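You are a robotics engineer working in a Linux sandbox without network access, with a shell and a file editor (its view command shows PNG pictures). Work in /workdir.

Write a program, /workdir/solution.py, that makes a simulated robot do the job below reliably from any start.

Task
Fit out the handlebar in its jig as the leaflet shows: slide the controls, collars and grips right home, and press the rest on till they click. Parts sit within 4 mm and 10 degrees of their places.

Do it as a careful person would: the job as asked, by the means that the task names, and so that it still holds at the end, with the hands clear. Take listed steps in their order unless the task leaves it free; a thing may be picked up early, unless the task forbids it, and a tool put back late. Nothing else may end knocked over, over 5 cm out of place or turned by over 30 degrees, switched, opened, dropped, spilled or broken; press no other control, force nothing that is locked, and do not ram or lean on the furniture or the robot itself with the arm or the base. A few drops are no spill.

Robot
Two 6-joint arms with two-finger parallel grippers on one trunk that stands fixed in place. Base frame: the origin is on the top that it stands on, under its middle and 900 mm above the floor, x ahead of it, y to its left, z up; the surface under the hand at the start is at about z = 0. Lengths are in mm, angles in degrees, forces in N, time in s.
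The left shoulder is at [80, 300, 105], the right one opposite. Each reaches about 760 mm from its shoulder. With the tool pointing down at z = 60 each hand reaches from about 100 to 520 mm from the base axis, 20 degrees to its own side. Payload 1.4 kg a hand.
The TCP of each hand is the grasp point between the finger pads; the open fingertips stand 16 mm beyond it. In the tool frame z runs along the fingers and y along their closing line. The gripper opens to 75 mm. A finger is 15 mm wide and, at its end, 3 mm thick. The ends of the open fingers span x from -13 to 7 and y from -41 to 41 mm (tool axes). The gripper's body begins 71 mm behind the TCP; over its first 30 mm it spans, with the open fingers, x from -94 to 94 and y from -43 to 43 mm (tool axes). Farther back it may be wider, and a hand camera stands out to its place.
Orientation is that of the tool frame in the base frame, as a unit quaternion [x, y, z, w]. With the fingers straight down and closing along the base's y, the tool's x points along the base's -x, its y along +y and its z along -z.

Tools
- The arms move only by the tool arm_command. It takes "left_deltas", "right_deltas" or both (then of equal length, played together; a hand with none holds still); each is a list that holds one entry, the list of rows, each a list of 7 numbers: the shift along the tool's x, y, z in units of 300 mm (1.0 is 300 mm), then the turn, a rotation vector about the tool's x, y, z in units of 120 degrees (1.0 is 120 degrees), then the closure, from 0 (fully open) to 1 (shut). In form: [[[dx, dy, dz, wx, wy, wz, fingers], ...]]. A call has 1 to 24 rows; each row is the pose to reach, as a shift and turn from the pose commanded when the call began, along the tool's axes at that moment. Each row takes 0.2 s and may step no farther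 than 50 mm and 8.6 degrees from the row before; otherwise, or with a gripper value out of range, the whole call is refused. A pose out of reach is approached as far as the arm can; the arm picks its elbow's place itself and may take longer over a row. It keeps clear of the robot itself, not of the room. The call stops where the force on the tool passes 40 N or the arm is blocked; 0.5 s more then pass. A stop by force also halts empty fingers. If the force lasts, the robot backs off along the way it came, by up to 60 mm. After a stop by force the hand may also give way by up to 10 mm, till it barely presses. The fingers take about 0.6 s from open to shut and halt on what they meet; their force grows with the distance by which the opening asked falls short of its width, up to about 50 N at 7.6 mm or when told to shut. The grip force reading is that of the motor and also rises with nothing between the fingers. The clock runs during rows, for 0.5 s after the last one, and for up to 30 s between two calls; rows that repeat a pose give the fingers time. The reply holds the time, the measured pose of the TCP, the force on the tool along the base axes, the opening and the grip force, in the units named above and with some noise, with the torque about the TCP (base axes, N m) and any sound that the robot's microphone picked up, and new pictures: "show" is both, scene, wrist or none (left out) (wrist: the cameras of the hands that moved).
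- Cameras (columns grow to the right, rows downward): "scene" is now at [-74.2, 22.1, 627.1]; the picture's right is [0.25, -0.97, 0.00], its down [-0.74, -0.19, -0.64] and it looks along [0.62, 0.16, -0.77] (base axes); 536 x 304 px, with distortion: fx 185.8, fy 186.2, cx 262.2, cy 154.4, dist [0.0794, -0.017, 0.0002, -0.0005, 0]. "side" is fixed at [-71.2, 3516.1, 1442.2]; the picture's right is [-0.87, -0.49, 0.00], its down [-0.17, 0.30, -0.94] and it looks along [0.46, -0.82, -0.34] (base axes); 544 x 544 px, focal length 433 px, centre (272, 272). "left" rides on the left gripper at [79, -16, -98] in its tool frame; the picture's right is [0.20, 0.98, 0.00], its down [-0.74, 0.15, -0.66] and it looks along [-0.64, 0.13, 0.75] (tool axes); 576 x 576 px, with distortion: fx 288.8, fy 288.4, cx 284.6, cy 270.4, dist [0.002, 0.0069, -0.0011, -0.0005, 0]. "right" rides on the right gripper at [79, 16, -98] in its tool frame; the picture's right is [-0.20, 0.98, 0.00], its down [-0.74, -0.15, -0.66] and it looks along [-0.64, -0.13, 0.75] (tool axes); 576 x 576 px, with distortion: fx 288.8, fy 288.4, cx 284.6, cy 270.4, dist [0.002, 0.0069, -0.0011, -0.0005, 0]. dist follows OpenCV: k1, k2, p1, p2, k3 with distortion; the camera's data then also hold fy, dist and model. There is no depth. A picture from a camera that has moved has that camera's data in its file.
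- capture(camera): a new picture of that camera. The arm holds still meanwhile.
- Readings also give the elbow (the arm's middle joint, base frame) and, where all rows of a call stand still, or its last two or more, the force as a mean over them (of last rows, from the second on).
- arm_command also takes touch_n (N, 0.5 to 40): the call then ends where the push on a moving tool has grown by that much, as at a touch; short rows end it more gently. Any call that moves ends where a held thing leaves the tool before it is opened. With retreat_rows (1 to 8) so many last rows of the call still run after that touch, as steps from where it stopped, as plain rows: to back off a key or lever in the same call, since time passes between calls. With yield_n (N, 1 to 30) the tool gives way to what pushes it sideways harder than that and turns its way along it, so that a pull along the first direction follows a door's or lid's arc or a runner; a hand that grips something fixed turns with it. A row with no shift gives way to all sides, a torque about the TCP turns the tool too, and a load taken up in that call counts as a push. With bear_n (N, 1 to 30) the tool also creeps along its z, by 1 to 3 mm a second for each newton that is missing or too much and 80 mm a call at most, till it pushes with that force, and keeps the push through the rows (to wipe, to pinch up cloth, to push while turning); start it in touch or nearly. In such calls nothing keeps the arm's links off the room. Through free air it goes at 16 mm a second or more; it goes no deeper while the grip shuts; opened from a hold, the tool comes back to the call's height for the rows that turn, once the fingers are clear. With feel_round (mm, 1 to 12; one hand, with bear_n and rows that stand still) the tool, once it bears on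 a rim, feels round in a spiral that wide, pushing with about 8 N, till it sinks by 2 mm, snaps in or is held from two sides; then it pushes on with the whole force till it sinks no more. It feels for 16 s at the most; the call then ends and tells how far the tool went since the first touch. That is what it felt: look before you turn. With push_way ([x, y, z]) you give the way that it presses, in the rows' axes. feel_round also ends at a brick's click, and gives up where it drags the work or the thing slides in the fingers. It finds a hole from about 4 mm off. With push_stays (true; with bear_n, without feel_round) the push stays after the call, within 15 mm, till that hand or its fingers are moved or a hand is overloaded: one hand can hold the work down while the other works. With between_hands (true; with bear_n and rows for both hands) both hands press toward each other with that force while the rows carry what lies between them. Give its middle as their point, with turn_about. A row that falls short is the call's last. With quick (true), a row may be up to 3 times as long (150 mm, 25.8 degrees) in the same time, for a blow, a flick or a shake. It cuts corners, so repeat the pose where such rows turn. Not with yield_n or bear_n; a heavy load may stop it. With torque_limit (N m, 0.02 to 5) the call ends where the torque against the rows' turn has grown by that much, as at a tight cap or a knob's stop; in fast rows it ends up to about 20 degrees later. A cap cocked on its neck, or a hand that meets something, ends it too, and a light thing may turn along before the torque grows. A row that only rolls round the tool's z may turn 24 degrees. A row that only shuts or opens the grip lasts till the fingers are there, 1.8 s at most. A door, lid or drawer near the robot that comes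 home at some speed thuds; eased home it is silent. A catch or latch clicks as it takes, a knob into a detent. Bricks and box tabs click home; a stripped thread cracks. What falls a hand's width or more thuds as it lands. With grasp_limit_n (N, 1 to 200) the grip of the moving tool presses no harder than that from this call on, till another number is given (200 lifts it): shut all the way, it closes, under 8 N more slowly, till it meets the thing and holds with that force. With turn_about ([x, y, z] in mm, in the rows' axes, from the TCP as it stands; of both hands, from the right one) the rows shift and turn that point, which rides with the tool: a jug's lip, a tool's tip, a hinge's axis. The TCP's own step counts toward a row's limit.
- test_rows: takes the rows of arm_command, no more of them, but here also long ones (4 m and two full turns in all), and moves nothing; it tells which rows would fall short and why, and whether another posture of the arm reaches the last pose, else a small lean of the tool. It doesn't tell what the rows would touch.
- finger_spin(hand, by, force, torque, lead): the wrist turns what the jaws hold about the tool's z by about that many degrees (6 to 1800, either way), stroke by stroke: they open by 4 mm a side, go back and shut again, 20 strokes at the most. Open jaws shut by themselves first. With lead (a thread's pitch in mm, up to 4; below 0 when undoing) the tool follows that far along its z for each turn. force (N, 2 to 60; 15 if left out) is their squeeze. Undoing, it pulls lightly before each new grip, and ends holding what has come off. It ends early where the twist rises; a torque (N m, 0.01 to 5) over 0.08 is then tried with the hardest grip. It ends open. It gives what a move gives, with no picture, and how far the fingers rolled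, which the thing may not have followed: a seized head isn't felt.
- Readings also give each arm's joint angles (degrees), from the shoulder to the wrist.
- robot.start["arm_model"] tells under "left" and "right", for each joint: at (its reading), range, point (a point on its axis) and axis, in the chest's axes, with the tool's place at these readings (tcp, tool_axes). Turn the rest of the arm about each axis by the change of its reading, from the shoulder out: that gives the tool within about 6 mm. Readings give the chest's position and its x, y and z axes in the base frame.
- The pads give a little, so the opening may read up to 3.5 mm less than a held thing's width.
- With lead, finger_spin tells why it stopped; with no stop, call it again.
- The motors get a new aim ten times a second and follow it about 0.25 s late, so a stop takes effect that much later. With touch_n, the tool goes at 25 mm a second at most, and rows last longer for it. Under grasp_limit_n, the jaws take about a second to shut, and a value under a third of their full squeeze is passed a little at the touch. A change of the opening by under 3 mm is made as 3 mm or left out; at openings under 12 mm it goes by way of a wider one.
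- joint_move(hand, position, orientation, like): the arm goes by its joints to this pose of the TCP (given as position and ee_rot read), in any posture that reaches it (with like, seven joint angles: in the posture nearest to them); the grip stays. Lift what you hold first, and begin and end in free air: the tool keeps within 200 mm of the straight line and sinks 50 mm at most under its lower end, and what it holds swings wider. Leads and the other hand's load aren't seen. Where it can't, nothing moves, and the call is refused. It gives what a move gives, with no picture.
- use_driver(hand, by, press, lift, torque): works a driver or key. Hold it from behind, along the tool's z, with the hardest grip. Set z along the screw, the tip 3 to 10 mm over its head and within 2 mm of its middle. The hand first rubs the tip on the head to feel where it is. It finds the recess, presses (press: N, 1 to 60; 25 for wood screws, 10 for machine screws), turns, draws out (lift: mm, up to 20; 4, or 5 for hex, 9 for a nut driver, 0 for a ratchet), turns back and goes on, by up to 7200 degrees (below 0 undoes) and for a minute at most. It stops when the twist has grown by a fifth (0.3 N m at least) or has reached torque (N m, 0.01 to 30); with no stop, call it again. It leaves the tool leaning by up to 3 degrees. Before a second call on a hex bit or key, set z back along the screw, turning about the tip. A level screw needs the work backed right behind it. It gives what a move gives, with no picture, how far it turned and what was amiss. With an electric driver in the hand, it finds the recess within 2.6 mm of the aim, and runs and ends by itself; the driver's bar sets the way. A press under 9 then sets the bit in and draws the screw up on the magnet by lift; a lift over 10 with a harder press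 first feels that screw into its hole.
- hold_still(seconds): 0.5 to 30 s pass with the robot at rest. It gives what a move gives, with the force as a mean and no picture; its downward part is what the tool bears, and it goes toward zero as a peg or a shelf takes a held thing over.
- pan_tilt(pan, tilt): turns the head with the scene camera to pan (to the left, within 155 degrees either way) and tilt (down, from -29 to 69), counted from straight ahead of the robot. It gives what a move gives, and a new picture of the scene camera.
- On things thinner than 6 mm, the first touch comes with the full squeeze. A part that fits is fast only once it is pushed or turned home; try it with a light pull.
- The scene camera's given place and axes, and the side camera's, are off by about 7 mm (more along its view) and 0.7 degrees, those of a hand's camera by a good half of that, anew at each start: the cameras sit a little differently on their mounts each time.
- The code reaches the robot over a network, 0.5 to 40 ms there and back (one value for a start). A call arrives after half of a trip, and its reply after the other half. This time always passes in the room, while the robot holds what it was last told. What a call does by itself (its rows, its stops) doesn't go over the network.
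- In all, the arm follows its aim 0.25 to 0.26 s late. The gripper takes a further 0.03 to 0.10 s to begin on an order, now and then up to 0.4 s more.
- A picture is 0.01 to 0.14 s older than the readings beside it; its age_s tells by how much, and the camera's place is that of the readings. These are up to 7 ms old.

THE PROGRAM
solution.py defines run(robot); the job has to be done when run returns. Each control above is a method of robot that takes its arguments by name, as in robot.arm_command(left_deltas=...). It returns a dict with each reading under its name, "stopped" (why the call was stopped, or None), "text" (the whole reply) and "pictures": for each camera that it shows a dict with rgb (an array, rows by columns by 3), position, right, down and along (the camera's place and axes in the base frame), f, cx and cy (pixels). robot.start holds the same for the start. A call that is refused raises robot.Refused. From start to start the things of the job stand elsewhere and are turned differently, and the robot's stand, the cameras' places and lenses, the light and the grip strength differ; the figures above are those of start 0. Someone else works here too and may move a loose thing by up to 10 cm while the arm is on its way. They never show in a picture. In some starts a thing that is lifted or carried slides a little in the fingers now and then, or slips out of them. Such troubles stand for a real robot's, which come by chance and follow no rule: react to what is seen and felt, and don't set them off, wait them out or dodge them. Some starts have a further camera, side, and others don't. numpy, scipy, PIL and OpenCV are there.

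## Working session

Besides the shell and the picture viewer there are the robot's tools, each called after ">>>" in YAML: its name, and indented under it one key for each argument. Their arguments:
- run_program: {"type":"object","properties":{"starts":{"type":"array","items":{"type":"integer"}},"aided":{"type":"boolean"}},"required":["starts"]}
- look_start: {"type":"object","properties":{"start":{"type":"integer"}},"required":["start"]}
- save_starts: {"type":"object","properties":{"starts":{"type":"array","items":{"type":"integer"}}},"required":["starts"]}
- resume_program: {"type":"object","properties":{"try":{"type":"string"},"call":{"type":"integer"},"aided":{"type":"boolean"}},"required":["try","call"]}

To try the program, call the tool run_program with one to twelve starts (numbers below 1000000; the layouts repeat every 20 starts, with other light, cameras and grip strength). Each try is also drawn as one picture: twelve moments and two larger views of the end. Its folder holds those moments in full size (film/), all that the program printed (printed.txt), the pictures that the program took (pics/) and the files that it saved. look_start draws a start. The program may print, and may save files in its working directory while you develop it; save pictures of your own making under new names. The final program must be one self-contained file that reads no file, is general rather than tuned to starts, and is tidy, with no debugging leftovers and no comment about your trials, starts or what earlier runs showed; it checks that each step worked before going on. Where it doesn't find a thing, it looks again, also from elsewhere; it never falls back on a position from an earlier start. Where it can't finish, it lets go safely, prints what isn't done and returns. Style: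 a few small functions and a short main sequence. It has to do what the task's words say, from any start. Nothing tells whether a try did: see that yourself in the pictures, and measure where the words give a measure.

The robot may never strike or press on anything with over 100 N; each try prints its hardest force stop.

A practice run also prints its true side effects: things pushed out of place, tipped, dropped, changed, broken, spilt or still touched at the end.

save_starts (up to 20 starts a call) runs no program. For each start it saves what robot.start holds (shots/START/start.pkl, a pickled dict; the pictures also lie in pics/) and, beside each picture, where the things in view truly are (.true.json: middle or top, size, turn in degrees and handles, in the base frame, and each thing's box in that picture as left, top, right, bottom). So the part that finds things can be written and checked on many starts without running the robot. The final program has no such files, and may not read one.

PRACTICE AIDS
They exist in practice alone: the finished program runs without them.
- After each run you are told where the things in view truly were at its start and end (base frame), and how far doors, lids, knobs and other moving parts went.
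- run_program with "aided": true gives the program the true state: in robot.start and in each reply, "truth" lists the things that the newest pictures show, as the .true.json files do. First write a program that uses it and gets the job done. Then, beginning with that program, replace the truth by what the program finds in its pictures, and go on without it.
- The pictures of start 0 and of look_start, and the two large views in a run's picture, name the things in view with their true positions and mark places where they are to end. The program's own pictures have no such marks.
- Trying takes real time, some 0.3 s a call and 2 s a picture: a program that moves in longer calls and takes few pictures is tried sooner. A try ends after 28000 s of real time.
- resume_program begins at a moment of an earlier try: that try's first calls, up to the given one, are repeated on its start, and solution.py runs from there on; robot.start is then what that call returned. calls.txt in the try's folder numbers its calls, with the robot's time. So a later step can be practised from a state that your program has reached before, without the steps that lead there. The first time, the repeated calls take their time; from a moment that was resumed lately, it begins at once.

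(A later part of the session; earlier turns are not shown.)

```bash
cd /workdir; wc -l src/*; cat mk.sh; cat src/f_job.py
```

```text
  178 src/a_geometry.py
  199 src/b_things.py
  111 src/c_picture.py
  252 src/d_arm.py
  142 src/e_looking.py
  377 src/f_job.py
   95 src/g_main.py
 1354 total
#!/bin/bash
cd /workdir; cat src/[a-g]_*.py > dev/core.py
if [ -n "$1" ]; then cat dev/core.py dev/hooks.py dev/$1.py > solution.py; else cat src/*.py > solution.py; fi
python -m py_compile solution.py


# ---------------------------------------------------------------- moving among the things

HOVER = 32           # height over its hold from which the hand comes down on a part
LOOKOUTS = [(-25, 170, 81, -75, 30), (-30, 100, 111, -10, 22), (-20, 230, 96, 0, 20), (-15, 300, 55, -10, 15)]


def station(arm, x, y, z, yaw, lean):
    """A pose of the tool; y and yaw count toward the arm's own side."""
    return pose((x, y * arm.outward, z)) @ pointing(yaw * arm.outward, lean)


def before_leaflet(points):
    return AHEAD + (points[..., 2] - MAT) / 5 - points[..., 0]


def motor_gap(arm, T):
    """The gap between the leaflet and the motor that stands out from the wrist, away from the arm's foot."""
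    away = (carry(T, WRIST) - carry(arm.base, arm.foot[:3, 3])) * (1, 1, 0)
    motor = carry(T, WRIST) + 54 * unit(away - away @ T[:3, 2] * T[:3, 2])
    return before_leaflet(motor) - 35 if LEAFLET[0] - 30 < motor[1] < LEAFLET[1] + 30 else np.inf


def clearances(arm, tools, opening, tree):
    """For each tool pose the least gap, up to 20 mm, between the hand with what it holds and anything else.

    The place of the hand's body is less surely known than that of the fingers, so it keeps a margin.
    """
    solids = hand(opening) + [(CAMERA, arm.mount)] + ([(arm.held.shape, arm.hold)] if arm.held else [])
    points = np.concatenate([carry(T, shape.skin[::5 if shape is PALM else 2]) for shape, T in solids])
    margins, points = 3 * (points[:, 2] < -60), np.array([carry(T, points) for T in tools])
    gaps = tree.query(points, distance_upper_bound=24)[0] - margins, points[..., 2] - MAT, before_leaflet(points)
    return np.minimum(np.min(gaps, axis=(0, 2)), [motor_gap(arm, T) for T in tools]).clip(max=20)


def travel(arm, goal, parts):
    """Takes the tool to the goal by the first way that is clear: direct, or up, over and down."""
    def over(q, height, ahead):
        T = arm.tool(q)
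        return arm.joints(pose((min(T[0, 3], ahead), T[1, 3], max(T[2, 3], height)), T[:3, :3]), q)
    end, tree, ways = arm.joints(goal), obstacles(parts, arm.held), []
    for height, ahead in [(height, x) for height in (MAT, -20, 20, 50, 80, 110) for x in (AHEAD, 70)]:
        stops = [arm.q, over(arm.q, height, ahead), over(end, height, ahead), end]
        path = np.concatenate([arm.line(first, last) for first, last in zip(stops, stops[1:])])
        tools = np.array([arm.tool(q) for q in path])
        gaps = clearances(arm, tools, max(arm.opening, arm.asked), tree)
        wanted = np.min([gaps[i] + norm(tools[:, :3, 3] - tools[i, :3, 3], axis=1) / 4 for i in (0, -1)], 0)
        ways.append((np.maximum(wanted.clip(max=18) - 1 - gaps, 0).sum(), gaps, path))
        if ways[-1][0] == 0:
            break
    _, gaps, path = min(ways, key=lambda way: way[0])
    if gaps.min() < min(gaps[0], gaps[-1], 8) - 3:
        raise Setback("there is no clear way for the hand")
    arm.follow(path, np.where(gaps < 17, 12, 30))


def withdraw(arm):
    arm.move(shifted(arm.tool(), UP * 25 - arm.tool()[:3, 2] * 15))


def park(arms, parts):
    for arm in arms:
        goal = arm.base @ station(arm, 230, 340, 180, -20, 20)
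        if not arm.held and norm(between(arm.tool(), goal)[:3]) > 30:
            travel(arm, goal, parts)


# ---------------------------------------------------------------- finding everything

def locate(arm):
    """Looks for the jig from high up, from one place after another. Returns the view that shows it."""
    arm.move(arm.base @ station(arm, 230, 300, 190, 0, 20), pace=25)
    for y in (50, 170, -40, 290):
        arm.move(arm.base @ station(arm, 215, y, 205, -20, 25), pace=30)
        view = View(arm)
        find_jig(arm, view)
        if arm.located:
            see_jig(arm, view, [])
            return view
    raise Setback("the jig is not to be seen")


def tour(arm, parts, ahead, aside):
    views = [] if arm.located else [locate(arm)]
    for x, y, *rest in LOOKOUTS:
        travel(arm, station(arm, x + ahead, y + aside, *rest), parts)
        views.append(look(arm, parts))
    park([arm], parts)
    return views


def survey(arms, parts):
    """Finds the parts whose places aren't known, the coloured ones first; for any that is missing it looks again."""
    views = []
    for ahead, aside in ((0, 0), (35, 35), (80, 0)):
        views += [view for arm in arms for view in tour(arm, parts, ahead, aside)]
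        for part in sorted(parts, key=lambda part: part.grey):
            if part.pose is None and not find(part, views, parts, 0) and ahead:
                find(part, views, parts, 180)
            if part.pose is not None and part.found_at is None:
                part.found_at = part.levelled()
        if all(part.pose is not None for part in parts):
            return


# ---------------------------------------------------------------- picking

def plan_hold(arm, part, parts):
    """Merit, number and goal of the hold that leaves the most room at both ends, and a view of the part.

    The goal is its home; but a part that was moved into a corner first goes back to where it was found.
    """
    def room(T, away, opening, enough):
        gap = np.interp(min(arm.leeway(T), arm.leeway(shifted(T, away))), (-2, 3, 22), (0, 1, 20))
        if gap > 0:
            gap = min(gap, clearances(arm, [T, shifted(T, away)], opening, tree).min())
        return np.clip(gap / enough, 0, 1) ** 2

    def in_view(T, at):
        eye = inv(T @ arm.mount)
        blockers = [(shape, eye @ there) for shape, there in scenery(parts, part)]
        return 1.1 - hidden(carry(eye @ at, part.shape.skin[::5]), blockers).mean()
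    tree, plans, lying = obstacles(parts, part), [(0, 0, part.home)], part.levelled()
    for rank, (hold, width) in enumerate(choices := part.choices()):
        start, end, opening = lying @ hold, part.home @ hold, gape(width, part.slack)
        liking = np.exp(-rank / len(choices) / 2 - 2 * part.shunned.count((arm, rank)))
        merit = liking * room(start, UP * HOVER, opening, 7)
        merit = merit and merit * in_view(shifted(start, UP * HOVER), lying) * in_view(start, lying)
        if merit and part.due and (part.caught or rank < len(part.holds)):
            fitting = room(end, -part.way * (part.entry + 15), gape(width, 8), 5) * in_view(end, part.home) ** 3
            strain = min(arm.leeway(end, part.way * 28 * part.clicks) - 5, 0) / 3
            plans.append((merit * fitting * np.exp(strain), rank, part.home))
        if merit and (part.astray() or not part.due):
            for yaw in (0, 45, -45, 90, -90):
                goal = part.found_at @ turn("z", yaw)
                plans.append((merit * room(goal @ hold, UP * HOVER, opening, 4) / (5 + abs(yaw) / 3), rank, goal))
    return max(plans, key=lambda plan: plan[0])


def reach_for(arm, part, parts):
    """Brings the fingers round the part; they come down once they are seen to be above it. Returns the hold."""
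    merit, rank, part.goal = plan_hold(arm, part, parts)
    if not merit:
        part.forget()
        raise Setback(f"there is no room to take the {part.name}")
    hold, arm.width = part.choices()[rank]
    arm.work, arm.asked, part.pose = part, gape(arm.width, part.slack), part.levelled()
    planned = part.pose
    part.shunned.append((arm, rank))
    travel(arm, shifted(part.pose @ hold, UP * HOVER), parts)
    for _ in range(3):
        if not see_part(arm, part, part.unsure(7, 10), parts) and not part.engaged():
            part.forget()
            raise Setback(f"the {part.name} is not where it was")
        if not part.cradled and norm(between(planned, part.pose)[:3]) > 10:
            raise Setback(f"the {part.name} has been moved")
        above = shifted(part.pose @ hold, UP * HOVER)
        off = norm(between(arm.tool(), above)[:3])
        if off > 2.5:
            arm.move(above, pace=6)
        if off < 10:
            break
    for attempt in range(3):
        arm.move(part.pose @ hold, pace=6, shake=1.3 * (attempt > 1 or part.round))
        see_part(arm, part, part.unsure(2.5, 3), parts)
        off = norm(between(arm.tool(), part.pose @ hold)[:3])
        if off < (1.4 if part.round else 2):
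            break
    if off > 5:
        raise Setback(f"the hand does not get to the {part.name}")
    return hold


def pick(arm, part, parts):
    hold = reach_for(arm, part, parts)
    arm.grip(arm.width - 2.5 if part.soft else 0)
    if not -5 < arm.opening - arm.width < 1.6:
        part.forget()
        raise Setback(f"the fingers missed the {part.name}")
    part.shunned.pop()
    arm.held, arm.hold = part, inv(arm.tool()) @ part.pose
    arm.hold[1, 3] = inv(hold)[1, 3]
    if not part.engaged():
        part.taken_at = part.taken_at if part.presses else part.levelled()
        arm.move(shifted(arm.tool(), UP * HOVER))
    look(arm, parts)


def lay_down(arm, place, parts):
    part = arm.held
    travel(arm, shifted(place, UP * HOVER) @ inv(arm.hold), parts)
    align(arm, shifted(place, UP * 15), parts)
    play(pushing(arm, place, -UP, 4), wait=2)
    arm.release()
    part.pose = place
    withdraw(arm)


def back_up(arm, part, parts):
    """Sets the shut fingertips on a part that sits in its socket and only lacks its click."""
    hold = reach_for(arm, part, parts)
    if not part.engaged():
        raise Setback(f"the {part.name} has come off")
    play({arm: arm.course(arm.way_to(shifted(part.pose @ hold, 7 * part.way)), 2)}, wait=2)


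# ---------------------------------------------------------------- fitting

def align(arm, target, parts):
    """Brings the held part to the target in free air, by eye."""
    part = arm.held
    for attempt in range(4):
        arm.move(target @ inv(arm.hold), pace=6, shake=1.5 * (attempt > 0))
        look(arm, parts)
        miss = carry(part.pose, part.nose) - carry(target, part.nose)
        if norm(np.cross(miss, part.way)) < 1 and norm(between(part.pose, target)[3:]) < 0.035:
            return


def pushing(arm, target, force, pace, shake=0.0):
    """The course that takes the held part toward the target, pushing with this force."""
    return {arm: arm.course(arm.way_to(target @ inv(arm.hold)), pace, force, shake)}


def thread(arm, part, parts):
    """Puts the held part over the bar's end. Later tries aim at places round the first."""
    aim = carry(turn("y", 137 * part.tries), UP * 1.3 * np.sqrt(part.tries % 8))
    aim -= UP * 0.5 * (part.shape in (COLLAR, GRIP, CAP))
    on = shifted(part.before_home(max(part.entry - 6, 0)), aim)
    align(arm, shifted(part.before_home(part.entry + 7), aim), parts)
    play(pushing(arm, on, 0 * UP, 4))
    play(pushing(arm, on, 2 * part.way, 6, shake=1.6), wait=2)
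    if part.clicks:
        play(pushing(arm, shifted(part.home, -2 * UP), 2.5 * part.way - 1.5 * UP, 3, shake=1.5), wait=2)


def insert(arm, part, parts):
    """Dips an edge of the held part past the socket's rim, draws it against the rim's wall and sets the part level.

    Then it tugs the part aside, which takes it off the rim if it isn't in.
    """
    def dipped(edge):
        slope, nose = np.minimum(1.5 / foot, 0.12) * edge, carry(part.home, part.nose)
        return pose(nose + UP * (RIM - 1.5)) @ twist((0, 0, 0, -slope[1], slope[0], 0)) @ pose(-nose) @ part.home

    def room(edge):
        T = shifted(dipped(edge), UP * 6) @ inv(arm.hold)
        return min(arm.leeway(T) - 3, clearances(arm, [T], arm.opening, tree)[0])
    foot, tree = part.shape.skin[part.shape.skin[:, 2] < part.nose[2] + 0.1, :2].max(0), obstacles(parts, part)
    back, aside = unit(arm.tool()[:2, :2].T)
    edges = [-1.4 * back, 1.4 * back] if part.round else [(1, 1), (1, -1), (-1, 1), (-1, -1)]
    edges = sorted(edges, key=room, reverse=True)
    edge = edges[part.tries % max(sum(room(edge) > 0 for edge in edges), 1)]
    T, wall = dipped(edge), np.r_[edge, 0] * (-1 if part.shape is COVER else 1)
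    short = shifted(T, -wall * (3.5 if part.round else 2.5))
    align(arm, shifted(short, UP * 11), parts)
    play(pushing(arm, shifted(short, -1.5 * UP), 0 * UP, 3), wait=1)
    play(pushing(arm, shifted(T, wall), 2.2 * wall - 2.2 * UP, 4, shake=1.5))
    play(pushing(arm, part.before_home(1.2), wall - 4 * UP, 3, shake=1.6))
    aside = np.r_[aside, 0] * np.copysign(1, aside @ wall[:2])
    play(pushing(arm, shifted(part.before_home(1.2), 3 * aside), 1.5 * aside - 2.5 * UP, 3, shake=1.5), wait=1)


def has_caught(part, view):
    """Whether the held part is on the bar, or has stayed in its fitting; the view tells little along its ray."""
    if not part.clicks:
        return part.shortfall() < part.entry - 3.5
    miss, ray = part.pose[:3, 3] - part.before_home(1.3)[:3, 3], unit(part.pose[:3, 3] - view.camera[:3, 3])
    return norm(np.cross(miss, ray)) < 2.8 and abs(miss @ ray) < 6 and (miss[2] < 2.6 or part.tries > 2)


def engage(arm, part, parts):
    """Gets the held part on the bar or into its socket. If that fails, a part that is easily put back is laid down."""
    part.caught = False
    travel(arm, part.before_home(part.entry + 20) @ inv(arm.hold), parts)
    look(arm, parts)
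    for _ in range(4):
        (thread if part.on_bar else insert)(arm, part, parts)
        part.tries += 1
        if part.heard >= 1:
            part.pose, part.caught = part.home, True
        else:
            part.caught = has_caught(part, look(arm, parts))
        if part.engaged():
            return
        part.caught = False
    if (part.soft or not part.cradled) and not part.presses:
        arm.move(shifted(arm.tool(), -15 * part.way))
        lay_down(arm, part.taken_at, parts)
    raise Setback(f"the {part.name} does not go on")


def slide(arm, part, parts):
    """Slides the held part along the bar till it is home, pushing harder where it sticks."""
    force = 2
    while force < 13:
        left = part.shortfall()
        goal = max(left - (14 if left > part.entry - 10 else 48), 0)
        force = force if goal else max(force, 5)
        play(pushing(arm, part.before_home(goal), force * part.way, 8, shake=1.5 * (force > 2)), wait=2)
        look(arm, parts)
        if not goal and part.shortfall() < 1.8:
            return
        if not goal or part.shortfall() > (left + goal) / 2:
            force += 2.5
    if not part.seated():
        raise Setback(f"the {part.name} sticks on the bar")


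def clicked(step):
    return sum(part.heard for part in step) >= sum(part.clicks for part in step)


def bear(arms, force):
    """Pushes the held parts on, in step with each other. The arms bear over 26 N only briefly, and then stop."""
    courses = {arm: arm.course([arm.q], 6 if 0 < force < 30 else 20, force * arm.work.way) for arm in arms}
    count = max(map(len, courses.values()))
    with suppress(Setback):
        play({arm: np.linspace(arm.aim, course[-1], count + 1)[1:] for arm, course in courses.items()}, wait=2)


def press(arms, step):
    """Presses the held parts harder and harder till they click, and lets the arms unbend again."""
    for force in (11, 16, 21, 26, 31, 35, 39):
        if not clicked(step):
            bear(arms, force)
    bear(arms, 0)
    bear(arms, 0)


def let_go(arm, part, parts):
    """Opens the fingers, draws back, and looks where the part sits."""
    arm.release()
    withdraw(arm)
    see_part(arm, part, part.unsure(2.5, 3), parts)


def fit(arms, step, parts):
    """Fits the parts of a step, one for each of these arms, going on from wherever they are."""
    for arm, part in zip(arms, step):
        if not arm.held:
            (back_up if part.engaged() and not part.on_bar else pick)(arm, part, parts)
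        if part.goal is not part.home:
            return lay_down(arm, part.goal, parts)
        if not part.engaged():
            engage(arm, part, parts)
    if part.clicks:
        press(arms, step)
    else:
        slide(arm, part, parts)
    if not (clicked(step) or part.on_bar):
        part.presses += 1
        part.caught = bool(arm.held) and part.presses > 1 and has_caught(part, look(arm, parts))
        if arm.held and not part.caught:
            raise Setback(f"the {part.name} does not click")
    for arm, part in zip(arms, step):
        part.pose = part.home
        let_go(arm, part, parts)
    if not (clicked(step) and all(part.seated() for part in step)):
        raise Setback(f"the {step[0].name} is not home")
    for part in step:
        part.pose, part.fitted = part.at_rest(), True


def straighten(arm, part, parts):
    """Turns the brake lever back up in the play of its ring, with a light grip that leaves it home."""
    hold, arm.width = part.holds[0]
    arm.work, arm.asked = None, gape(arm.width, 16)
    travel(arm, shifted(part.pose @ hold, UP * HOVER), parts)
    for height in (HOVER, 0, 0):
        look(arm, parts)
        arm.move(shifted(part.pose @ hold, UP * height), pace=6)
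    arm.grip(0, newtons=7)
    play({arm: arm.course(arm.way_to(turn("y", -5) @ arm.tool()), 1, np.array([-2, 0, -1]), shake=1.2)}, wait=1)
    arm.release()
    withdraw(arm)
```

```bash
cd /workdir; cat src/g_main.py; cat src/e_looking.py
```

```text
# ---------------------------------------------------------------- the job

def hand_for(part, arms, parts):
    """The arm at the part's end of the bar; for the other parts the arm that holds it, or that can take it best."""
    if part.on_bar:
        return max(arms, key=lambda arm: arm.outward * part.home[1, 3])
    return max(arms, key=lambda arm: np.inf if arm.held is part else plan_hold(arm, part, parts)[0])


def recover(arm, parts):
    """Frees the hand after a setback. It keeps hold of a part, and stays where that part is already on."""
    arm.stand()
    if arm.held:
        with suppress(Setback):
            look(arm, parts)
    if not arm.held:
        arm.grip(max(arm.asked, gape(arm.width, 10)))
    if not (arm.held and arm.held.engaged()):
        withdraw(arm)


def persist(arms, step, parts):
    """Does one step, and after a setback goes on from how things stand."""
    team = []
    for _ in range(12):
        try:
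            for arm in team:
                recover(arm, parts)
            if any(part.pose is None for part in step):
                park(arms, parts)
                survey([arm for arm in arms if not arm.held], parts)
            if any(part.pose is None for part in step):
                break
            team = [hand_for(part, arms, parts) for part in step]
            park([arm for arm in arms if arm not in team], parts)
            fit(team, step, parts)
            if all(part.fitted or not part.due for part in step):
                return
        except Setback as setback:
            print(f"Setback: {setback}.")
    raise Setback(f"the {step[0].name} could not be {'found' if step[0].pose is None else 'fitted'}")


def clear_way(arms, parts):
    """Looks for the loose parts again. One that was moved to where the bar's parts will overhang it is carried back."""
    for part in parts:
        part.pose = part.pose if part.cradled else None
    with suppress(Setback):
        park(arms, parts)
        survey(arms, parts)
    overhang = cKDTree(np.concatenate([carry(part.home, part.shape.skin)[:, :2] for part in parts if part.on_bar]))
    for part in parts:
        if part.astray() and overhang.query(part.pose[:2, 3])[0] < 60:
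            if any(plan_hold(arm, part, parts)[0] for arm in arms):
                persist(arms, [part], parts)


def put_away(arm, parts):
    """Frees the hand of a part that could not be fitted: it stays on the jig, or goes back to where it lay."""
    recover(arm, parts)
    if arm.held and not arm.held.engaged():
        lay_down(arm, arm.held.taken_at, parts)
    if arm.held:
        arm.release()
        withdraw(arm)


def run(robot):
    parts = leaflet()
    arms = [Arm(robot, side, parts) for side in ("right", "left")]
    arms[0].other, arms[1].other = arms[::-1]
    lever = next(part for part in parts if part.shape is BRAKE)
    with suppress(Setback):
        survey(arms, parts)
    try:
        for step in steps(parts) * 2:
            if lever in step and not lever.due:
                clear_way(arms, parts)
            for part in step:
                part.due = True
            if not all(part.fitted for part in step):
                persist(arms, step, parts)
        park(arms[:1], parts)
        straighten(arms[1], lever, parts)
    except Setback as setback:
        print(f"Giving up: {setback}.")
        for arm in arms:
            with suppress(Setback):
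                put_away(arm, parts)
    with suppress(Setback):
        park(arms, parts)
    missing = [part.name for part in parts if not part.fitted]
    print("Not fitted: " + ", ".join(missing) if missing else "All parts are fitted.")


# ---------------------------------------------------------------- looking

FIELD = np.dstack(np.mgrid[-110:170:4, -440:440:4])      # where things are looked for


def scenery(parts, but=None):
    return [(JIG, np.eye(4))] + [(part.shape, part.pose) for part in parts if part.pose is not None and part is not but]


def obstacles(parts, but):
    return cKDTree(np.concatenate([carry(T, shape.skin) for shape, T in scenery(parts, but)]))


class View(Picture):
    """A new picture of an arm's camera, with the camera's pose in the world."""

    def __init__(self, arm):
        super().__init__(play({arm: [arm.aim]}, wait=1, show="wrist")["pictures"][arm.side])
        self.camera = arm.tool() @ arm.mount
        self.hand = [(shape, inv(arm.mount) @ T) for shape, T in hand(arm.opening)]

    def blockers(self, things):
        return self.hand + [(shape, inv(self.camera) @ T) for shape, T in things]

    def shown(self, shape, T, things):
        """How much of the outline of a shape at T is in plain view."""
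        return len(self.visible([(shape, np.eye(4))], inv(self.camera) @ T, self.blockers(things))[0])

    def measure(self, shape, guess, spread, things):
        """The pose of a shape near the guess, and how well the picture bears it out."""
        T, _, quality = self.fit([(shape, np.eye(4))], inv(self.camera) @ guess, spread, self.blockers(things))
        return self.camera @ T, quality


def coverage(views, maps, points, yaws):
    """For each yaw and each place of the field, the mean of the views' maps (value, weight) at the points."""
    votes = np.zeros((len(yaws), *FIELD.shape[:2], 2), np.float32)
    for point in points:
        level, plane = np.dstack([FIELD, np.full(FIELD.shape[:2], point[2])]), 0
        for view, values in zip(views, maps):
            seen = carry(inv(view.camera), level).astype(np.float32)
            weight = (seen[..., 2:] > 30) / (1 + (seen[..., 2:] / 300) ** 4) / len(points)
            plane = plane + weight * cv2.remap(values, view.project(seen).astype(np.float32), None, cv2.INTER_LINEAR)
        for layer, yaw in zip(votes, yaws):
            layer += np.roll(plane, -np.int32(np.round(carry(turn("z", yaw), point)[:2] / 4)), (0, 1))
    return votes[..., 0] / (votes[..., 1] + 0.3)


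def spot(views, colours, width, lying, yaws, things, count):
    """Scores and poses at which a thing's points fall best on their colours; the first yaw is the likeliest."""
    masks = [view.uncovered(view.blockers(things)) for view in views]
    apart = abs((yaws[:, None] - yaws + 180) % 360 - 180)
    score, found = (1 - apart[0] / 600)[:, None, None], []
    for points, colour in colours:
        maps = [np.dstack([view.likeness(colour, width) * mask, mask]) for view, mask in zip(views, masks)]
        score = score * coverage(views, maps, carry(lying, points), yaws) ** (1 / len(colours))
    for _ in range(count):
        k, i, j = np.unravel_index(score.argmax(), score.shape)
        found.append((score[k, i, j], pose((*FIELD[i, j], 0)) @ turn("z", yaws[k]) @ lying))
        score[apart[k] <= 30, max(i - 4, 0):i + 5, max(j - 4, 0):j + 5] = 0
    return found


def find_jig(arm, view):
    """Moves the world's origin to the jig, if the picture shows it."""
    yaws = np.array(sorted(range(-40, 41, 4), key=abs))
    fits = [view.measure(JIG, T, doubt(10, 3), []) for _, T in spot([view], JIG_COLOURS, 301, np.eye(4), yaws, [], 4)]
    T, quality = max(fits, key=lambda fit: fit[1])
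    if quality > 0.55 and view.shown(JIG, T, []) > 300:
        origin = pose((*T[:2, 3], 0)) @ turn("z", heading(T))
        arm.base, arm.located = inv(origin) @ arm.base, True


def find(part, views, parts, turned):
    """Looks for the part on the mat, by its colours and then by its outline. Returns whether it is there."""
    things, best, part.pose = scenery(parts, part) + [(BACKDROP, np.eye(4))] * int(part.grey), 0, None
    yaws = heading(part.home) + turned + np.array(sorted(range(-90, 91, 15), key=abs))
    colours = [(skin[RANDOM.choice(len(skin), 24)], colour) for skin, colour in zip(part.shape.skins, part.colours)]
    width, others = 2 * max(int(np.ptp(part.shape.skins[0], axis=0).min()), 8) + 5, obstacles(parts, part)
    for score, guess in spot(views, colours, width, part.lying, yaws, things, 40):
        if score < max(0.12, 1.1 * best):
            break
        if others.query(carry(guess, part.shape.skin.mean(0)))[0] < 6:
            continue
        nearest = sorted(views, key=lambda view: -view.shown(part.shape, guess, things))[:3]
        fits = [view.measure(part.shape, guess, part.unsure(5, 10), things) for view in nearest]
        weights = np.array([quality ** 4 + 1e-6 for _, quality in fits])
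        quality = np.average([quality for _, quality in fits], weights=weights)
        merit = score * quality ** 2 * (0.3 if part.on_bar and guess[1, 3] * part.way[1] > 60 else 1)
        if quality > 0.5 and merit > best:
            part.pose, best = guess @ twist(np.average([between(guess, T) for T, _ in fits], 0, weights)), merit
    return part.pose is not None


def see_jig(arm, view, parts):
    """Corrects the arm's flaws by the view, if it shows enough of the jig and the parts that are fitted."""
    fixed = scenery([part for part in parts if part.fitted])
    loose = view.blockers(scenery([part for part in parts if not part.fitted])[1:])
    if len(view.visible(fixed, inv(view.camera), loose)[0]) > 120:
        arm.learn(view, fixed, loose)
    view.camera = arm.tool() @ arm.mount


def see_held(arm, view, parts):
    """Corrects the hold on the part in the hand, which may have slid down. A small part's size tells no distance."""
    def measured(mm, degrees, way, more):
        spread = doubt(mm, degrees * part.spins / (4 if part.round else 1)) + more * np.outer(way, way)
        vague = spread + 30 * part.round * np.outer(ray, ray)
        T, quality = view.measure(rubber(arm.opening) if part.soft else part.shape, guess, vague, scenery(parts, part))
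        return guess @ twist(spread @ inv(vague) @ between(guess, T)), quality
    part, guess = arm.held, arm.tool() @ arm.hold
    ray = np.r_[unit(carry(inv(guess), view.camera[:3, 3]) - part.shape.skin.mean(0)), 0, 0, 0]
    near, far = measured(1.2, 1.5, ray, -1.2), measured(3.5, 7, np.r_[guess[2, :3], 0, 0, 0], 40)
    T, quality = far if far[1] > near[1] + 0.2 else near
    if arm.opening < arm.width - 8 or (part.soft and quality < 0.3):
        arm.held = None
        part.forget()
        raise Setback(f"the {part.name} slipped out of the fingers")
    part.pose = T if quality > 0.45 else guess
    arm.hold = inv(arm.tool()) @ part.pose


def look(arm, parts):
    """Takes a view and learns from it where the hand and the part in it are."""
    view = View(arm)
    if arm.held:
        arm.held.pose = arm.tool() @ arm.hold
    see_jig(arm, view, parts)
    if arm.held:
        see_held(arm, view, parts)
    return view


def see_part(arm, part, spread, parts):
    """Takes a view and measures a part that is not in the hand. Returns False if the view shows that it is gone."""
    view, others = look(arm, parts), scenery(parts, part)
    T, quality = view.measure(part.shape, part.levelled(), spread, others)
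    if quality > 0.45:
        part.pose = T
    return quality > 0.45 or view.shown(part.shape, part.levelled(), others) < 20
```

```bash
cd /workdir; cat src/a_geometry.py src/b_things.py
```

```text
"""Fits out the handlebar in the leaflet's order.

The world frame is the jig's: origin in the middle of the bar, y along it to the left, z up. Poses are
4 x 4 matrices, lengths are in mm. Things are found by colour in the hand cameras' pictures and then
measured by fitting their outlines; the jig serves as the target that corrects the arms' readings.
"""
from contextlib import suppress

import cv2
import numpy as np
from scipy.spatial import cKDTree
from scipy.spatial.transform import Rotation

inv, norm = np.linalg.inv, np.linalg.norm
UP = np.array([0.0, 0.0, 1.0])
RANDOM = np.random.default_rng(0)


# ---------------------------------------------------------------- poses

def pose(p=(0, 0, 0), R=np.eye(3)):
    T = np.eye(4)
    T[:3, :3], T[:3, 3] = R, p
    return T


def twist(v):
    """The pose of a shift and a rotation vector."""
    return pose(v[:3], cv2.Rodrigues(np.array(v[3:], float))[0])


def between(A, B):
    """Shift and rotation vector that lead from pose A to pose B, in A's axes."""
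    T = inv(A) @ B
    return np.r_[T[:3, 3], Rotation.from_matrix(T[:3, :3]).as_rotvec()]


def turn(axis, degrees):
    return twist(np.r_[0, 0, 0, np.eye(3)["xyz".index(axis)] * np.radians(degrees)])


def heading(T):
    return np.degrees(np.arctan2(T[1, 0], T[0, 0]))


def shifted(T, by):
    return pose(by) @ T


def carry(T, points):
    return np.asarray(points) @ T[:3, :3].T + T[:3, 3]


def unit(v):
    return v / (norm(v, axis=-1, keepdims=True) + 1e-12)


def doubt(mm, degrees):
    """Covariance of a pose from the spreads of its shift and its turn."""
    return np.diag(np.r_[np.ones(3) * mm, np.ones(3) * np.radians(degrees)] ** 2)


def pointing(yaw, lean, roll=0):
    """Fingers down with the camera toward the robot, then leant to the camera's side and turned."""
    return turn("z", yaw) @ turn("x", roll) @ turn("y", 180 - lean)


# ---------------------------------------------------------------- shapes

def loft(outlines, at=(0, 0, 0), axis="z"):
    """A solid through stacked outlines: its quads, its edges and the two quads that meet at each edge."""
    P = np.roll(np.array(outlines, float), "zxy".index(axis), axis=2) + at
    Q = np.roll(P, -1, axis=1)
    quads = np.stack([P[:-1], Q[:-1], Q[1:], P[1:]], 2)
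    n = np.arange(quads[..., 0, 0].size).reshape(quads.shape[:2])
    edges = np.r_[np.stack([P[1:-1], Q[1:-1]], 2), np.stack([P[:-1], P[1:]], 2)]
    sides = np.r_[np.stack([n[:-1], n[1:]], 2), np.stack([np.roll(n, 1, 1), n], 2)]
    return quads.reshape(-1, 4, 3), edges.reshape(-1, 2, 3), sides.reshape(-1, 2)


def lathe(profile, at=(0, 0, 0), axis="z", start=0.0, n=28):
    """A round solid from (radius, height) pairs; a start angle leaves a flat on it."""
    a = np.linspace(start, 2 * np.pi - start, n, endpoint=start > 0)
    return loft([np.c_[r * np.cos(a), r * np.sin(a), np.full(n, h)] for r, h in profile], at, axis)


def oblong(profile, at=(0, 0, 0)):
    """A solid from (half length, half width, height) triples."""
    return loft([[(a, b, h), (-a, b, h), (-a, -b, h), (a, -b, h)] for a, b, h in profile], at)


def box(x0, x1, half, z0, z1, y=0):
    a = (x1 - x0) / 2
    return oblong([(0, 0, z0), (a, half, z0), (a, half, z1), (0, 0, z1)], (x0 + a, y, 0))


def rounded_box(x0, x1, half, z0, z1, r):
    bend = np.radians([0, 30, 60, 90])
    a = np.concatenate([bend + k * np.pi / 2 for k in range(4)])
    corners = np.repeat([(1, 1), (-1, 1), (-1, -1), (1, -1)], 4, axis=0) * ((x1 - x0) / 2 - r, half - r)
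    levels = [(0, 0, z0)] + [(1, r * np.sin(b), z0 + r - r * np.cos(b)) for b in bend]
    levels += [(1, r * np.cos(b), z1 - r + r * np.sin(b)) for b in bend] + [(0, 0, z1)]
    return loft([np.c_[k * corners + s * np.c_[np.cos(a), np.sin(a)], np.full(16, h)] for k, s, h in levels],
                ((x0 + x1) / 2, 0, 0))


def tube(outer, inner, half, flat=np.inf):
    """A tube along y, whose bore may have a flat at its top."""
    a = np.arange(28) * np.pi / 14
    skin, bore = (np.c_[np.minimum(r * np.cos(a), top), r * np.sin(a)] for r, top in ((outer, np.inf), (inner, flat)))
    stations = (bore, -half), (skin, -half), (skin, half), (bore, half), (bore, -half), (skin, -half)
    return loft([np.c_[outline, np.full(28, y)] for outline, y in stations], axis="y")


def dome(r, z0, z1, top):
    return [(0, z0), (r, z0)] + [(r * np.cos(a), z1 + (top - z1) * np.sin(a)) for a in np.linspace(0, np.pi / 2, 7)]


def rod(path, r):
    """A round rod along level points (x, y, z) that run in y."""
    a = np.arange(12) * np.pi / 6
    stations = [(path[0], 0)] + [(p, r) for p in path] + [(path[-1], 0)]
    return loft([np.c_[z + s * np.cos(a), x + s * np.sin(a), np.full(12, y)] for (x, y, z), s in stations], axis="y")


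def dotted(quads):
    """Points about 3 mm apart all over the quads."""
    def dots(a, b, c, d):
        s, t = (np.linspace(0, 1, 2 + int(max(norm(u), norm(v)) / 3)) for u, v in ((b - a, c - d), (d - a, c - b)))
        s, t = s[:, None, None], t[:, None]
        return ((a + s * (b - a)) * (1 - t) + (d + s * (c - d)) * t).reshape(-1, 3)
    points = np.concatenate([dots(*quad) for quad in quads])
    return points[np.unique(np.round(points / 2.5), axis=0, return_index=True)[1]]


class Shape:
    """Solids that form one rigid thing."""

    def __init__(self, *solids):
        starts = np.cumsum([0] + [len(solid[0]) for solid in solids])
        self.quads = np.concatenate([solid[0] for solid in solids])
        self.edges = np.concatenate([solid[1] for solid in solids])
        self.sides = np.concatenate([solid[2] + start for solid, start in zip(solids, starts)])
        self.normals = unit(np.cross(self.quads[:, 2] - self.quads[:, 0], self.quads[:, 3] - self.quads[:, 1]))
        self.real = (norm(self.normals[self.sides], axis=2) > 0.5).all(1)
        self.real &= norm(self.edges[:, 0] - self.edges[:, 1], axis=1) > 1e-6
        self.sharp = self.normals[self.sides].prod(1).sum(1) < 0.8
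        self.skin, self.skins = dotted(self.quads), [dotted(solid[0]) for solid in solids]

    def facing(self, eye):
        return ((eye - self.quads[:, 0]) * self.normals).sum(1) > 1e-6

    def outline(self, eye, step):
        """Points on the rims and sharp edges that face the eye, step radians apart, with their directions."""
        front = self.facing(eye)[self.sides]
        shown = self.real & ((front[:, 0] != front[:, 1]) | (self.sharp & front.all(1)))
        a, b = self.edges[shown, 0], self.edges[shown, 1]
        length = np.cumsum(np.r_[0, norm(unit(a - eye) - unit(b - eye), axis=1)])
        t = np.interp(np.arange(step / 2, length[-1], step), length, np.arange(len(length)))
        a, b, t = a[t.astype(int)], b[t.astype(int)], t[:, None] % 1
        near = t * norm(a - eye, axis=1, keepdims=True) / norm(b - eye, axis=1, keepdims=True)
        return a + near / (1 - t + near) * (b - a), unit(b - a)


def hidden(points, blockers):
    """Which points lie behind one of the blockers (shape, pose), all in the camera's axes."""
    out, rays = np.zeros(len(points), bool), unit(points)
    for shape, T in blockers:
        front = shape.facing(inv(T)[:3, 3])
        quads, normals = carry(T, shape.quads[front]), shape.normals[front] @ T[:3, :3].T
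        middle = unit(quads.sum((0, 1)))
        cone = (unit(quads) @ middle).min(initial=1)
        near = np.flatnonzero(~out & ((rays @ middle >= cone) | (cone < 0.1)))
        behind = points[near] @ normals.T < (normals * quads[:, 0]).sum(1) - 0.15
        for k in range(4):
            behind &= points[near] @ np.cross(quads[:, k], quads[:, (k + 1) % 4]).T <= 0
        out[near] = behind.any(1)
    return out


# ---------------------------------------------------------------- the hand, the jig and the parts

def finger(side):
    sections = [(-69, 0, 0, 3, 0), (-69, -94, 6.3, 3, 27), (-58, -90, 6.3, 3, 26), (-45, -60.3, 6.3, 3.1, 19),
                (-10.3, -28.6, 6.3, 0.8, 6.7), (16, -5.4, 6.7, -0.1, 2.6), (16, 0, 0, 1, 0)]
    return Shape(loft([[(x1, side * (gap + thick), z), (x0, side * (gap + thick), z), (x0, side * gap, z),
                        (x1, side * gap, z)][::side] for z, x0, x1, gap, thick in sections]))


FINGERS = {side: finger(side) for side in (1, -1)}
PALM = Shape(box(-94, 8, 50, -101, -62), lathe([(0, -210), (38, -210), (38, -101), (0, -101)], (-44, 0, 0)))
CAMERA = Shape(box(-13, 13, 13, -24, 2))
FINGERTIP, FINGER_CORNER, WRIST = pose((0.6, 0, 16)), pose((6, 0, 16)), np.array([-44, 0, -166])


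def fingers(opening):
    return [(shape, pose((0, side * opening / 2, 0))) for side, shape in FINGERS.items()]


def hand(opening):
    return fingers(opening) + [(PALM, np.eye(4))]


MAT = -82.0          # height of the mat under the bar
TABLE = -94.0        # height of the table that the mat's board and the robot stand on
AHEAD = 178.0        # foot of the leaflet, which leans back by 1 in 5
LEAFLET = -250, 170  # its right and its left edge
TUBE_END = 208.0     # end of the bar's tube, out of which a tapered plug stands
BAR_END = 210.0
RIM = 5.2            # height of the rims round the sockets

JIG = Shape(
    rounded_box(-51.5, 42, 34, -19.3, 12, 2),
    rounded_box(42, 82, 54, -9.5, -4.5, 1.5),
    lathe([(0, -TUBE_END), (11, -TUBE_END), (11, TUBE_END), (0, TUBE_END)], axis="y", start=np.arccos(8.5 / 11)),
    lathe([(0, -BAR_END), (8.1, -BAR_END), (9.3, -TUBE_END)], axis="y"),
    lathe([(9.3, TUBE_END), (8.1, BAR_END), (0, BAR_END)], axis="y"),
    lathe([(0, -56), (15, -56), (15, -34)], axis="y"),
    lathe([(15, 34), (15, 56), (0, 56)], axis="y"),
    oblong([(28.1, 23.1, 12), (28.1, 23.1, 16.3), (25.9, 20.9, 16.3), (25.9, 20.9, 12)], (6, 0, 0)),
    oblong([(10.2, 10.2, -4.5), (10.2, 10.2, 0.3), (7.8, 7.8, 0.3), (7.8, 7.8, -4.5)], (67, 0, 0)),
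    lathe([(9.7, 12), (9.7, 16.3), (7.8, 16.3), (7.8, 12)], (-40, 0, 0)),
    *[lathe([(9.7, -4.5), (9.7, -0.6), (7.7, -0.6), (7.7, -4.5)], (66.8, y, 0)) for y in (42, -42)],
    *[box(-0.3, 12.3, 1.1, 11, 12.2, y) for y in (-6, -2, 2, 6)])

BACKDROP = Shape(box(-33, 33, 33, MAT, -19),             # the jig's post and the leaflet
                 loft([[(x + 3, LEAFLET[1], z), (x, LEAFLET[1], z), (x, LEAFLET[0], z), (x + 3, LEAFLET[0], z)]
                       for x, z in ((AHEAD - 4, MAT), (AHEAD + 46, MAT + 250))]))

BAR_DOTS = np.array([(0, side * y, 8.5) for side in (1, -1) for y in range(65, 205, 27)])
JIG_COLOURS = [(BAR_DOTS, (1.05, 1.05, 1.1)),
               (np.r_[BAR_DOTS[::2] + (24, 0, 0), BAR_DOTS[1::2] - (24, 0, 8)], (0.53, 0.67, 0.75)),
               (np.array([(x, y, 12) for x in (-45, -20, 5, 30) for y in (-28, 28)]), (0.56, 0.59, 0.64))]


def rubber(width):
    """A grip that the fingers have squashed to this width."""
    quads, edges, sides = tube(16.3, 12.6, 50)
    scale = (np.clip(width / 32.4, 0.7, 1), 1, 1)
    return Shape((quads * scale, edges * scale, sides))


RING, FOOT = tube(15.7, 12.1, 8.8, flat=9.7), box(-7.6, 7.6, 7.6, -25.6, -14.5)
SWITCH = Shape(RING, FOOT, box(-24.1, -12.9, 8.4, -3.1, 13.6), box(-24, -13.9, 5.7, 13.6, 18.5))
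BELL = Shape(lathe(dome(18.6, 18.8, 23.7, 34.5)), RING, FOOT, box(-26.8, -10, 3.9, 11.8, 14.6))
THROTTLE = Shape(RING, FOOT, box(-35.3, -14.5, 8.6, -8.3, -3.8))
BRAKE = Shape(rod([(37.3, 4.6, 1.6), (45.2, 31.4, 1.6), (40.1, 71.2, 1.6), (42.1, 104, 1.6)], 4.6),
              RING, box(14.5, 41.9, 7.5, -5.1, 4.6), FOOT)
COLLAR = Shape(tube(15.7, 11.9, 4.8))
GRIP = rubber(32.4)
CAP = Shape(lathe([(0, 0), (12.7, 0), (12.7, -7), (15.9, -7), (15.9, 5), (14, 7), (0, 7)], axis="y"))
DISPLAY = Shape(box(-19.9, -13.7, 15.3, 13, 13.8), box(-24.7, 24.7, 19.9, 0, 13.7), box(-21.7, 21.7, 16.8, 13, 13.75))
COVER = Shape(oblong([(29, 24.2, 16.1), (29, 24.2, 0), (31.9, 26.9, 0), (31.9, 26.9, 16.5), (23, 18.1, 16.5),
                      (23, 18.1, 16.1), (29, 24.2, 16.1), (29, 24.2, 0)]))
KEY = Shape(lathe([(0, 0), (6.95, 0), (6.95, 13.35), (5.4, 14), (0, 14)]))
LAMP = Shape(lathe([(0, -16), (11.2, -16), (15.8, -12), (15.8, 14.9), (13.2, 16), (0, 16)], axis="x"),
             box(-6.8, 6.8, 6.8, -23, -14))
SIGNAL = Shape(lathe(dome(10.1, 6.1, 16, 22.7)), lathe([(0, 0.5), (5.6, 0.5), (5.6, 6.1)]))


class Part:
    """A part with the colours of its first solids, its place, its height over the mat, and the holds that it allows."""

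    def __init__(self, name, shape, colours, home, height, holds):
        self.name, self.shape, self.colours, self.home, self.holds = name, shape, colours, home, holds
        self.lying = pose((0, 0, MAT + height))
        self.on_bar = norm(home[[0, 2], 3]) < 1
        self.way = np.array([0, -np.sign(home[1, 3]), 0]) if self.on_bar else -UP
        self.entry = TUBE_END - abs(home[1, 3]) - shape.skin[:, 1].min() if self.on_bar else RIM
        along = self.way @ home[:3, :3]
        self.nose = along * (shape.skin @ along).max()
        self.soft, self.round, self.clicks = shape is GRIP, shape in (KEY, SIGNAL), shape is CAP or not self.on_bar
        self.cradled, self.spins = shape not in (DISPLAY, COVER, KEY), np.array([1, 1, 0.01 if self.round else 1])
        self.slack, self.grey = 16 if self.on_bar else 12, np.ptp(colours[0]) < 0.1
        self.pose, self.found_at, self.taken_at, self.goal = None, None, None, home
        self.due, self.caught, self.fitted = False, False, False
        self.tries, self.presses, self.heard, self.shunned = 0, 0, 0, []

    def unsure(self, mm, degrees):
        """Covariance of its pose where it rests. The brake lever's weight tips it; a round part shows no spin."""
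        if self.engaged():
            return doubt(1 + 1.5 * abs(self.way), self.spins * (3, 3 + 5 * (self.shape is BRAKE), 3))
        return doubt((mm, mm, 1), self.spins * (0.7, 0.7 + 5 * (self.shape is BRAKE), degrees))

    def levelled(self):
        """Its pose with the scatter of the measurement taken out, where it is in its fitting or on the mat."""
        if self.engaged():
            return self.before_home(1 if self.clicks else self.shortfall())
        if self.pose[2, 3] > self.lying[2, 3] + 20:
            return self.pose
        return pose((*self.pose[:2, 3], 0)) @ turn("z", 0 if self.round else heading(self.pose)) @ self.lying

    def before_home(self, distance):
        return shifted(self.home, -self.way * distance)

    def at_rest(self):
        """Its pose once it is fitted: a ring hangs in its play, and the brake lever droops."""
        height = -0.6 * (not self.clicks) if self.on_bar else 0.6
        return shifted(self.home, UP * height) @ turn("y", 10 * (self.shape is BRAKE))

    def shortfall(self):
        """How far it still has to go along its way."""
        return (self.home[:3, 3] - self.pose[:3, 3]) @ self.way

    def engaged(self):
        """Whether the bar or its socket has caught it, and it is still there."""
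        if not self.caught or self.pose is None:
            return False
        return self.shortfall() < self.entry + 3 and norm(np.cross(self.pose[:3, 3] - self.home[:3, 3], self.way)) < 7

    def forget(self):
        """Drops its pose, so that it is looked for again, unless it is caught in its place."""
        self.pose = self.pose if self.engaged() else None

    def seated(self):
        return norm(self.pose[:3, 3] - self.home[:3, 3]) < 4

    def astray(self):
        """Whether it lies loose, away from where it was first found."""
        loose = self.pose is not None and not (self.cradled or self.caught)
        return loose and norm(self.pose[:3, 3] - self.found_at[:3, 3]) > 10

    def choices(self):
        """The ways to take it, with makeshift ones if it is astray; or to set the shut fingers on it for its click."""
        (x, y, top), leans = self.shape.skin.max(0), (0, 15, 30, -15, 45)
        if self.astray():
            return self.holds + [hold for roll in (0, 10, -10) for end in (0, 1, -1) for hold in
                                 holds((0, end * (y - 5), 8), 2 * x, [-90, 90], leans, roll)
                                 + holds((end * (x - 5), 0, 8), 2 * y, [0], leans, roll)]
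        if not (self.clicks and self.engaged()):
            return self.holds
        if self.on_bar:
            return holds((0, 5.5, -4), 31.4, [-90], [20, 14])
        return holds((0, 0, top + 5), 0, range(0, 360, 30), [6, 12, 18], by=FINGER_CORNER)


def holds(place, width, yaws, leans, roll=0, by=FINGERTIP):
    """Poses of the tool that bring its fingertips to a place in a part's frame, with the widths held, best first."""
    return [(pose(place) @ pointing(yaw, lean, roll) @ inv(by), width) for lean in leans for yaw in yaws]


def leaflet():
    """The parts in the leaflet's order."""
    def pair(name, shape, colours, y, hold):
        return [Part(f"{side} {name}", shape, colours, turn("z", yaw) @ pose((0, y, 0)), 16.6, hold)
                for side, yaw in (("right", 180), ("left", 0))]
    leans, round_about = (10, 15, 20, 25, 30, 0), range(-120, 121, 15)
    iron, steel = (0.38, 0.4, 0.43), (0.64, 0.66, 0.7)
    return [
        Part("light switch", SWITCH, [(0.17, 0.36, 0.58)], pose((0, -65, 0)), 26,
             holds((-4.2, 0, -6), 39.8, [90], [20, 25, 30], 2)),
        Part("bell", BELL, [(0.72, 0.61, 0.3)], pose((0, 65, 0)), 26, holds((0, 0, 19), 37.2, [-90], [15])),
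        Part("throttle", THROTTLE, [(0.68, 0.14, 0.09)], pose((0, -83, 0)), 26,
             holds((-10, 0, -12), 51.4, [90], [38])),
        Part("brake lever", BRAKE, [(0.8, 0.82, 0.85), iron, steel], pose((0, 83, 0)), 26,
             holds((13.1, -1, -4), 58.2, [-90], [36, 34])),
        *pair("collar", COLLAR, [(0.14, 0.48, 0.29)], 97, holds((0, 2, -3), 31.4, [-90], [30, 20, 10])),
        *pair("grip", GRIP, [(0.62, 0.39, 0.21)], 152, holds((0, 0, -7), 32.6, [-90], [20])),
        *pair("end cap", CAP, [(0.54, 0.13, 0.08)], BAR_END,
              holds((0, 4.3, -3), 31.4, [-90], [18, 13]) + holds((0, 4.3, -1.5), 31.4, [-90], [16])),
        Part("display", DISPLAY, [(0.48, 0.91, 0.63)], pose((6, 0, 12)), 0.4,
             holds((0, 0, 10.7), 49.6, [-90], leans, 2.5) + holds((0, 0, 10.7), 49.6, [90], leans, -2.5)
             + holds((0, 0, 10.3), 39.8, [0, 180], leans)),
        Part("cover", COVER, [(0.99, 0.62, 0.43)], pose((6, 0, 12)), 1,
             holds((0, 0, 7), 53.8, [0, 180], leans) + holds((0, 0, 7), 63.8, [-90, 90], leans)),
        Part("key", KEY, [(0.31, 0.62, 0.45)], pose((-40, 0, 12)), 1.7,
             holds((0, 0, 10), 13.6, round_about, leans[:4])),
        Part("lamp", LAMP, [(0.16, 0.17, 0.18)], pose((67, 0, 18.5)), 24,
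             holds((0, 0, -5), 32, [-90, 90], leans) + holds((0, 0, -6), 31.6, [0, 180], leans)),
        *[Part(f"{side} signal", SIGNAL, [(0.92, 0.74, 0.37)], pose((66.8, y, -4.5)), 1.2,
               holds((0, 0, 10), 19.2, round_about, leans[:5])) for side, y in (("right", -42), ("left", 42))]]


def steps(parts):
    """The parts one by one, but the end caps together: pressed against each other, they don't push the jig along."""
    caps = [part for part in parts if part.shape is CAP]
    return [caps if part in caps else [part] for part in parts if part is not caps[1]]
```

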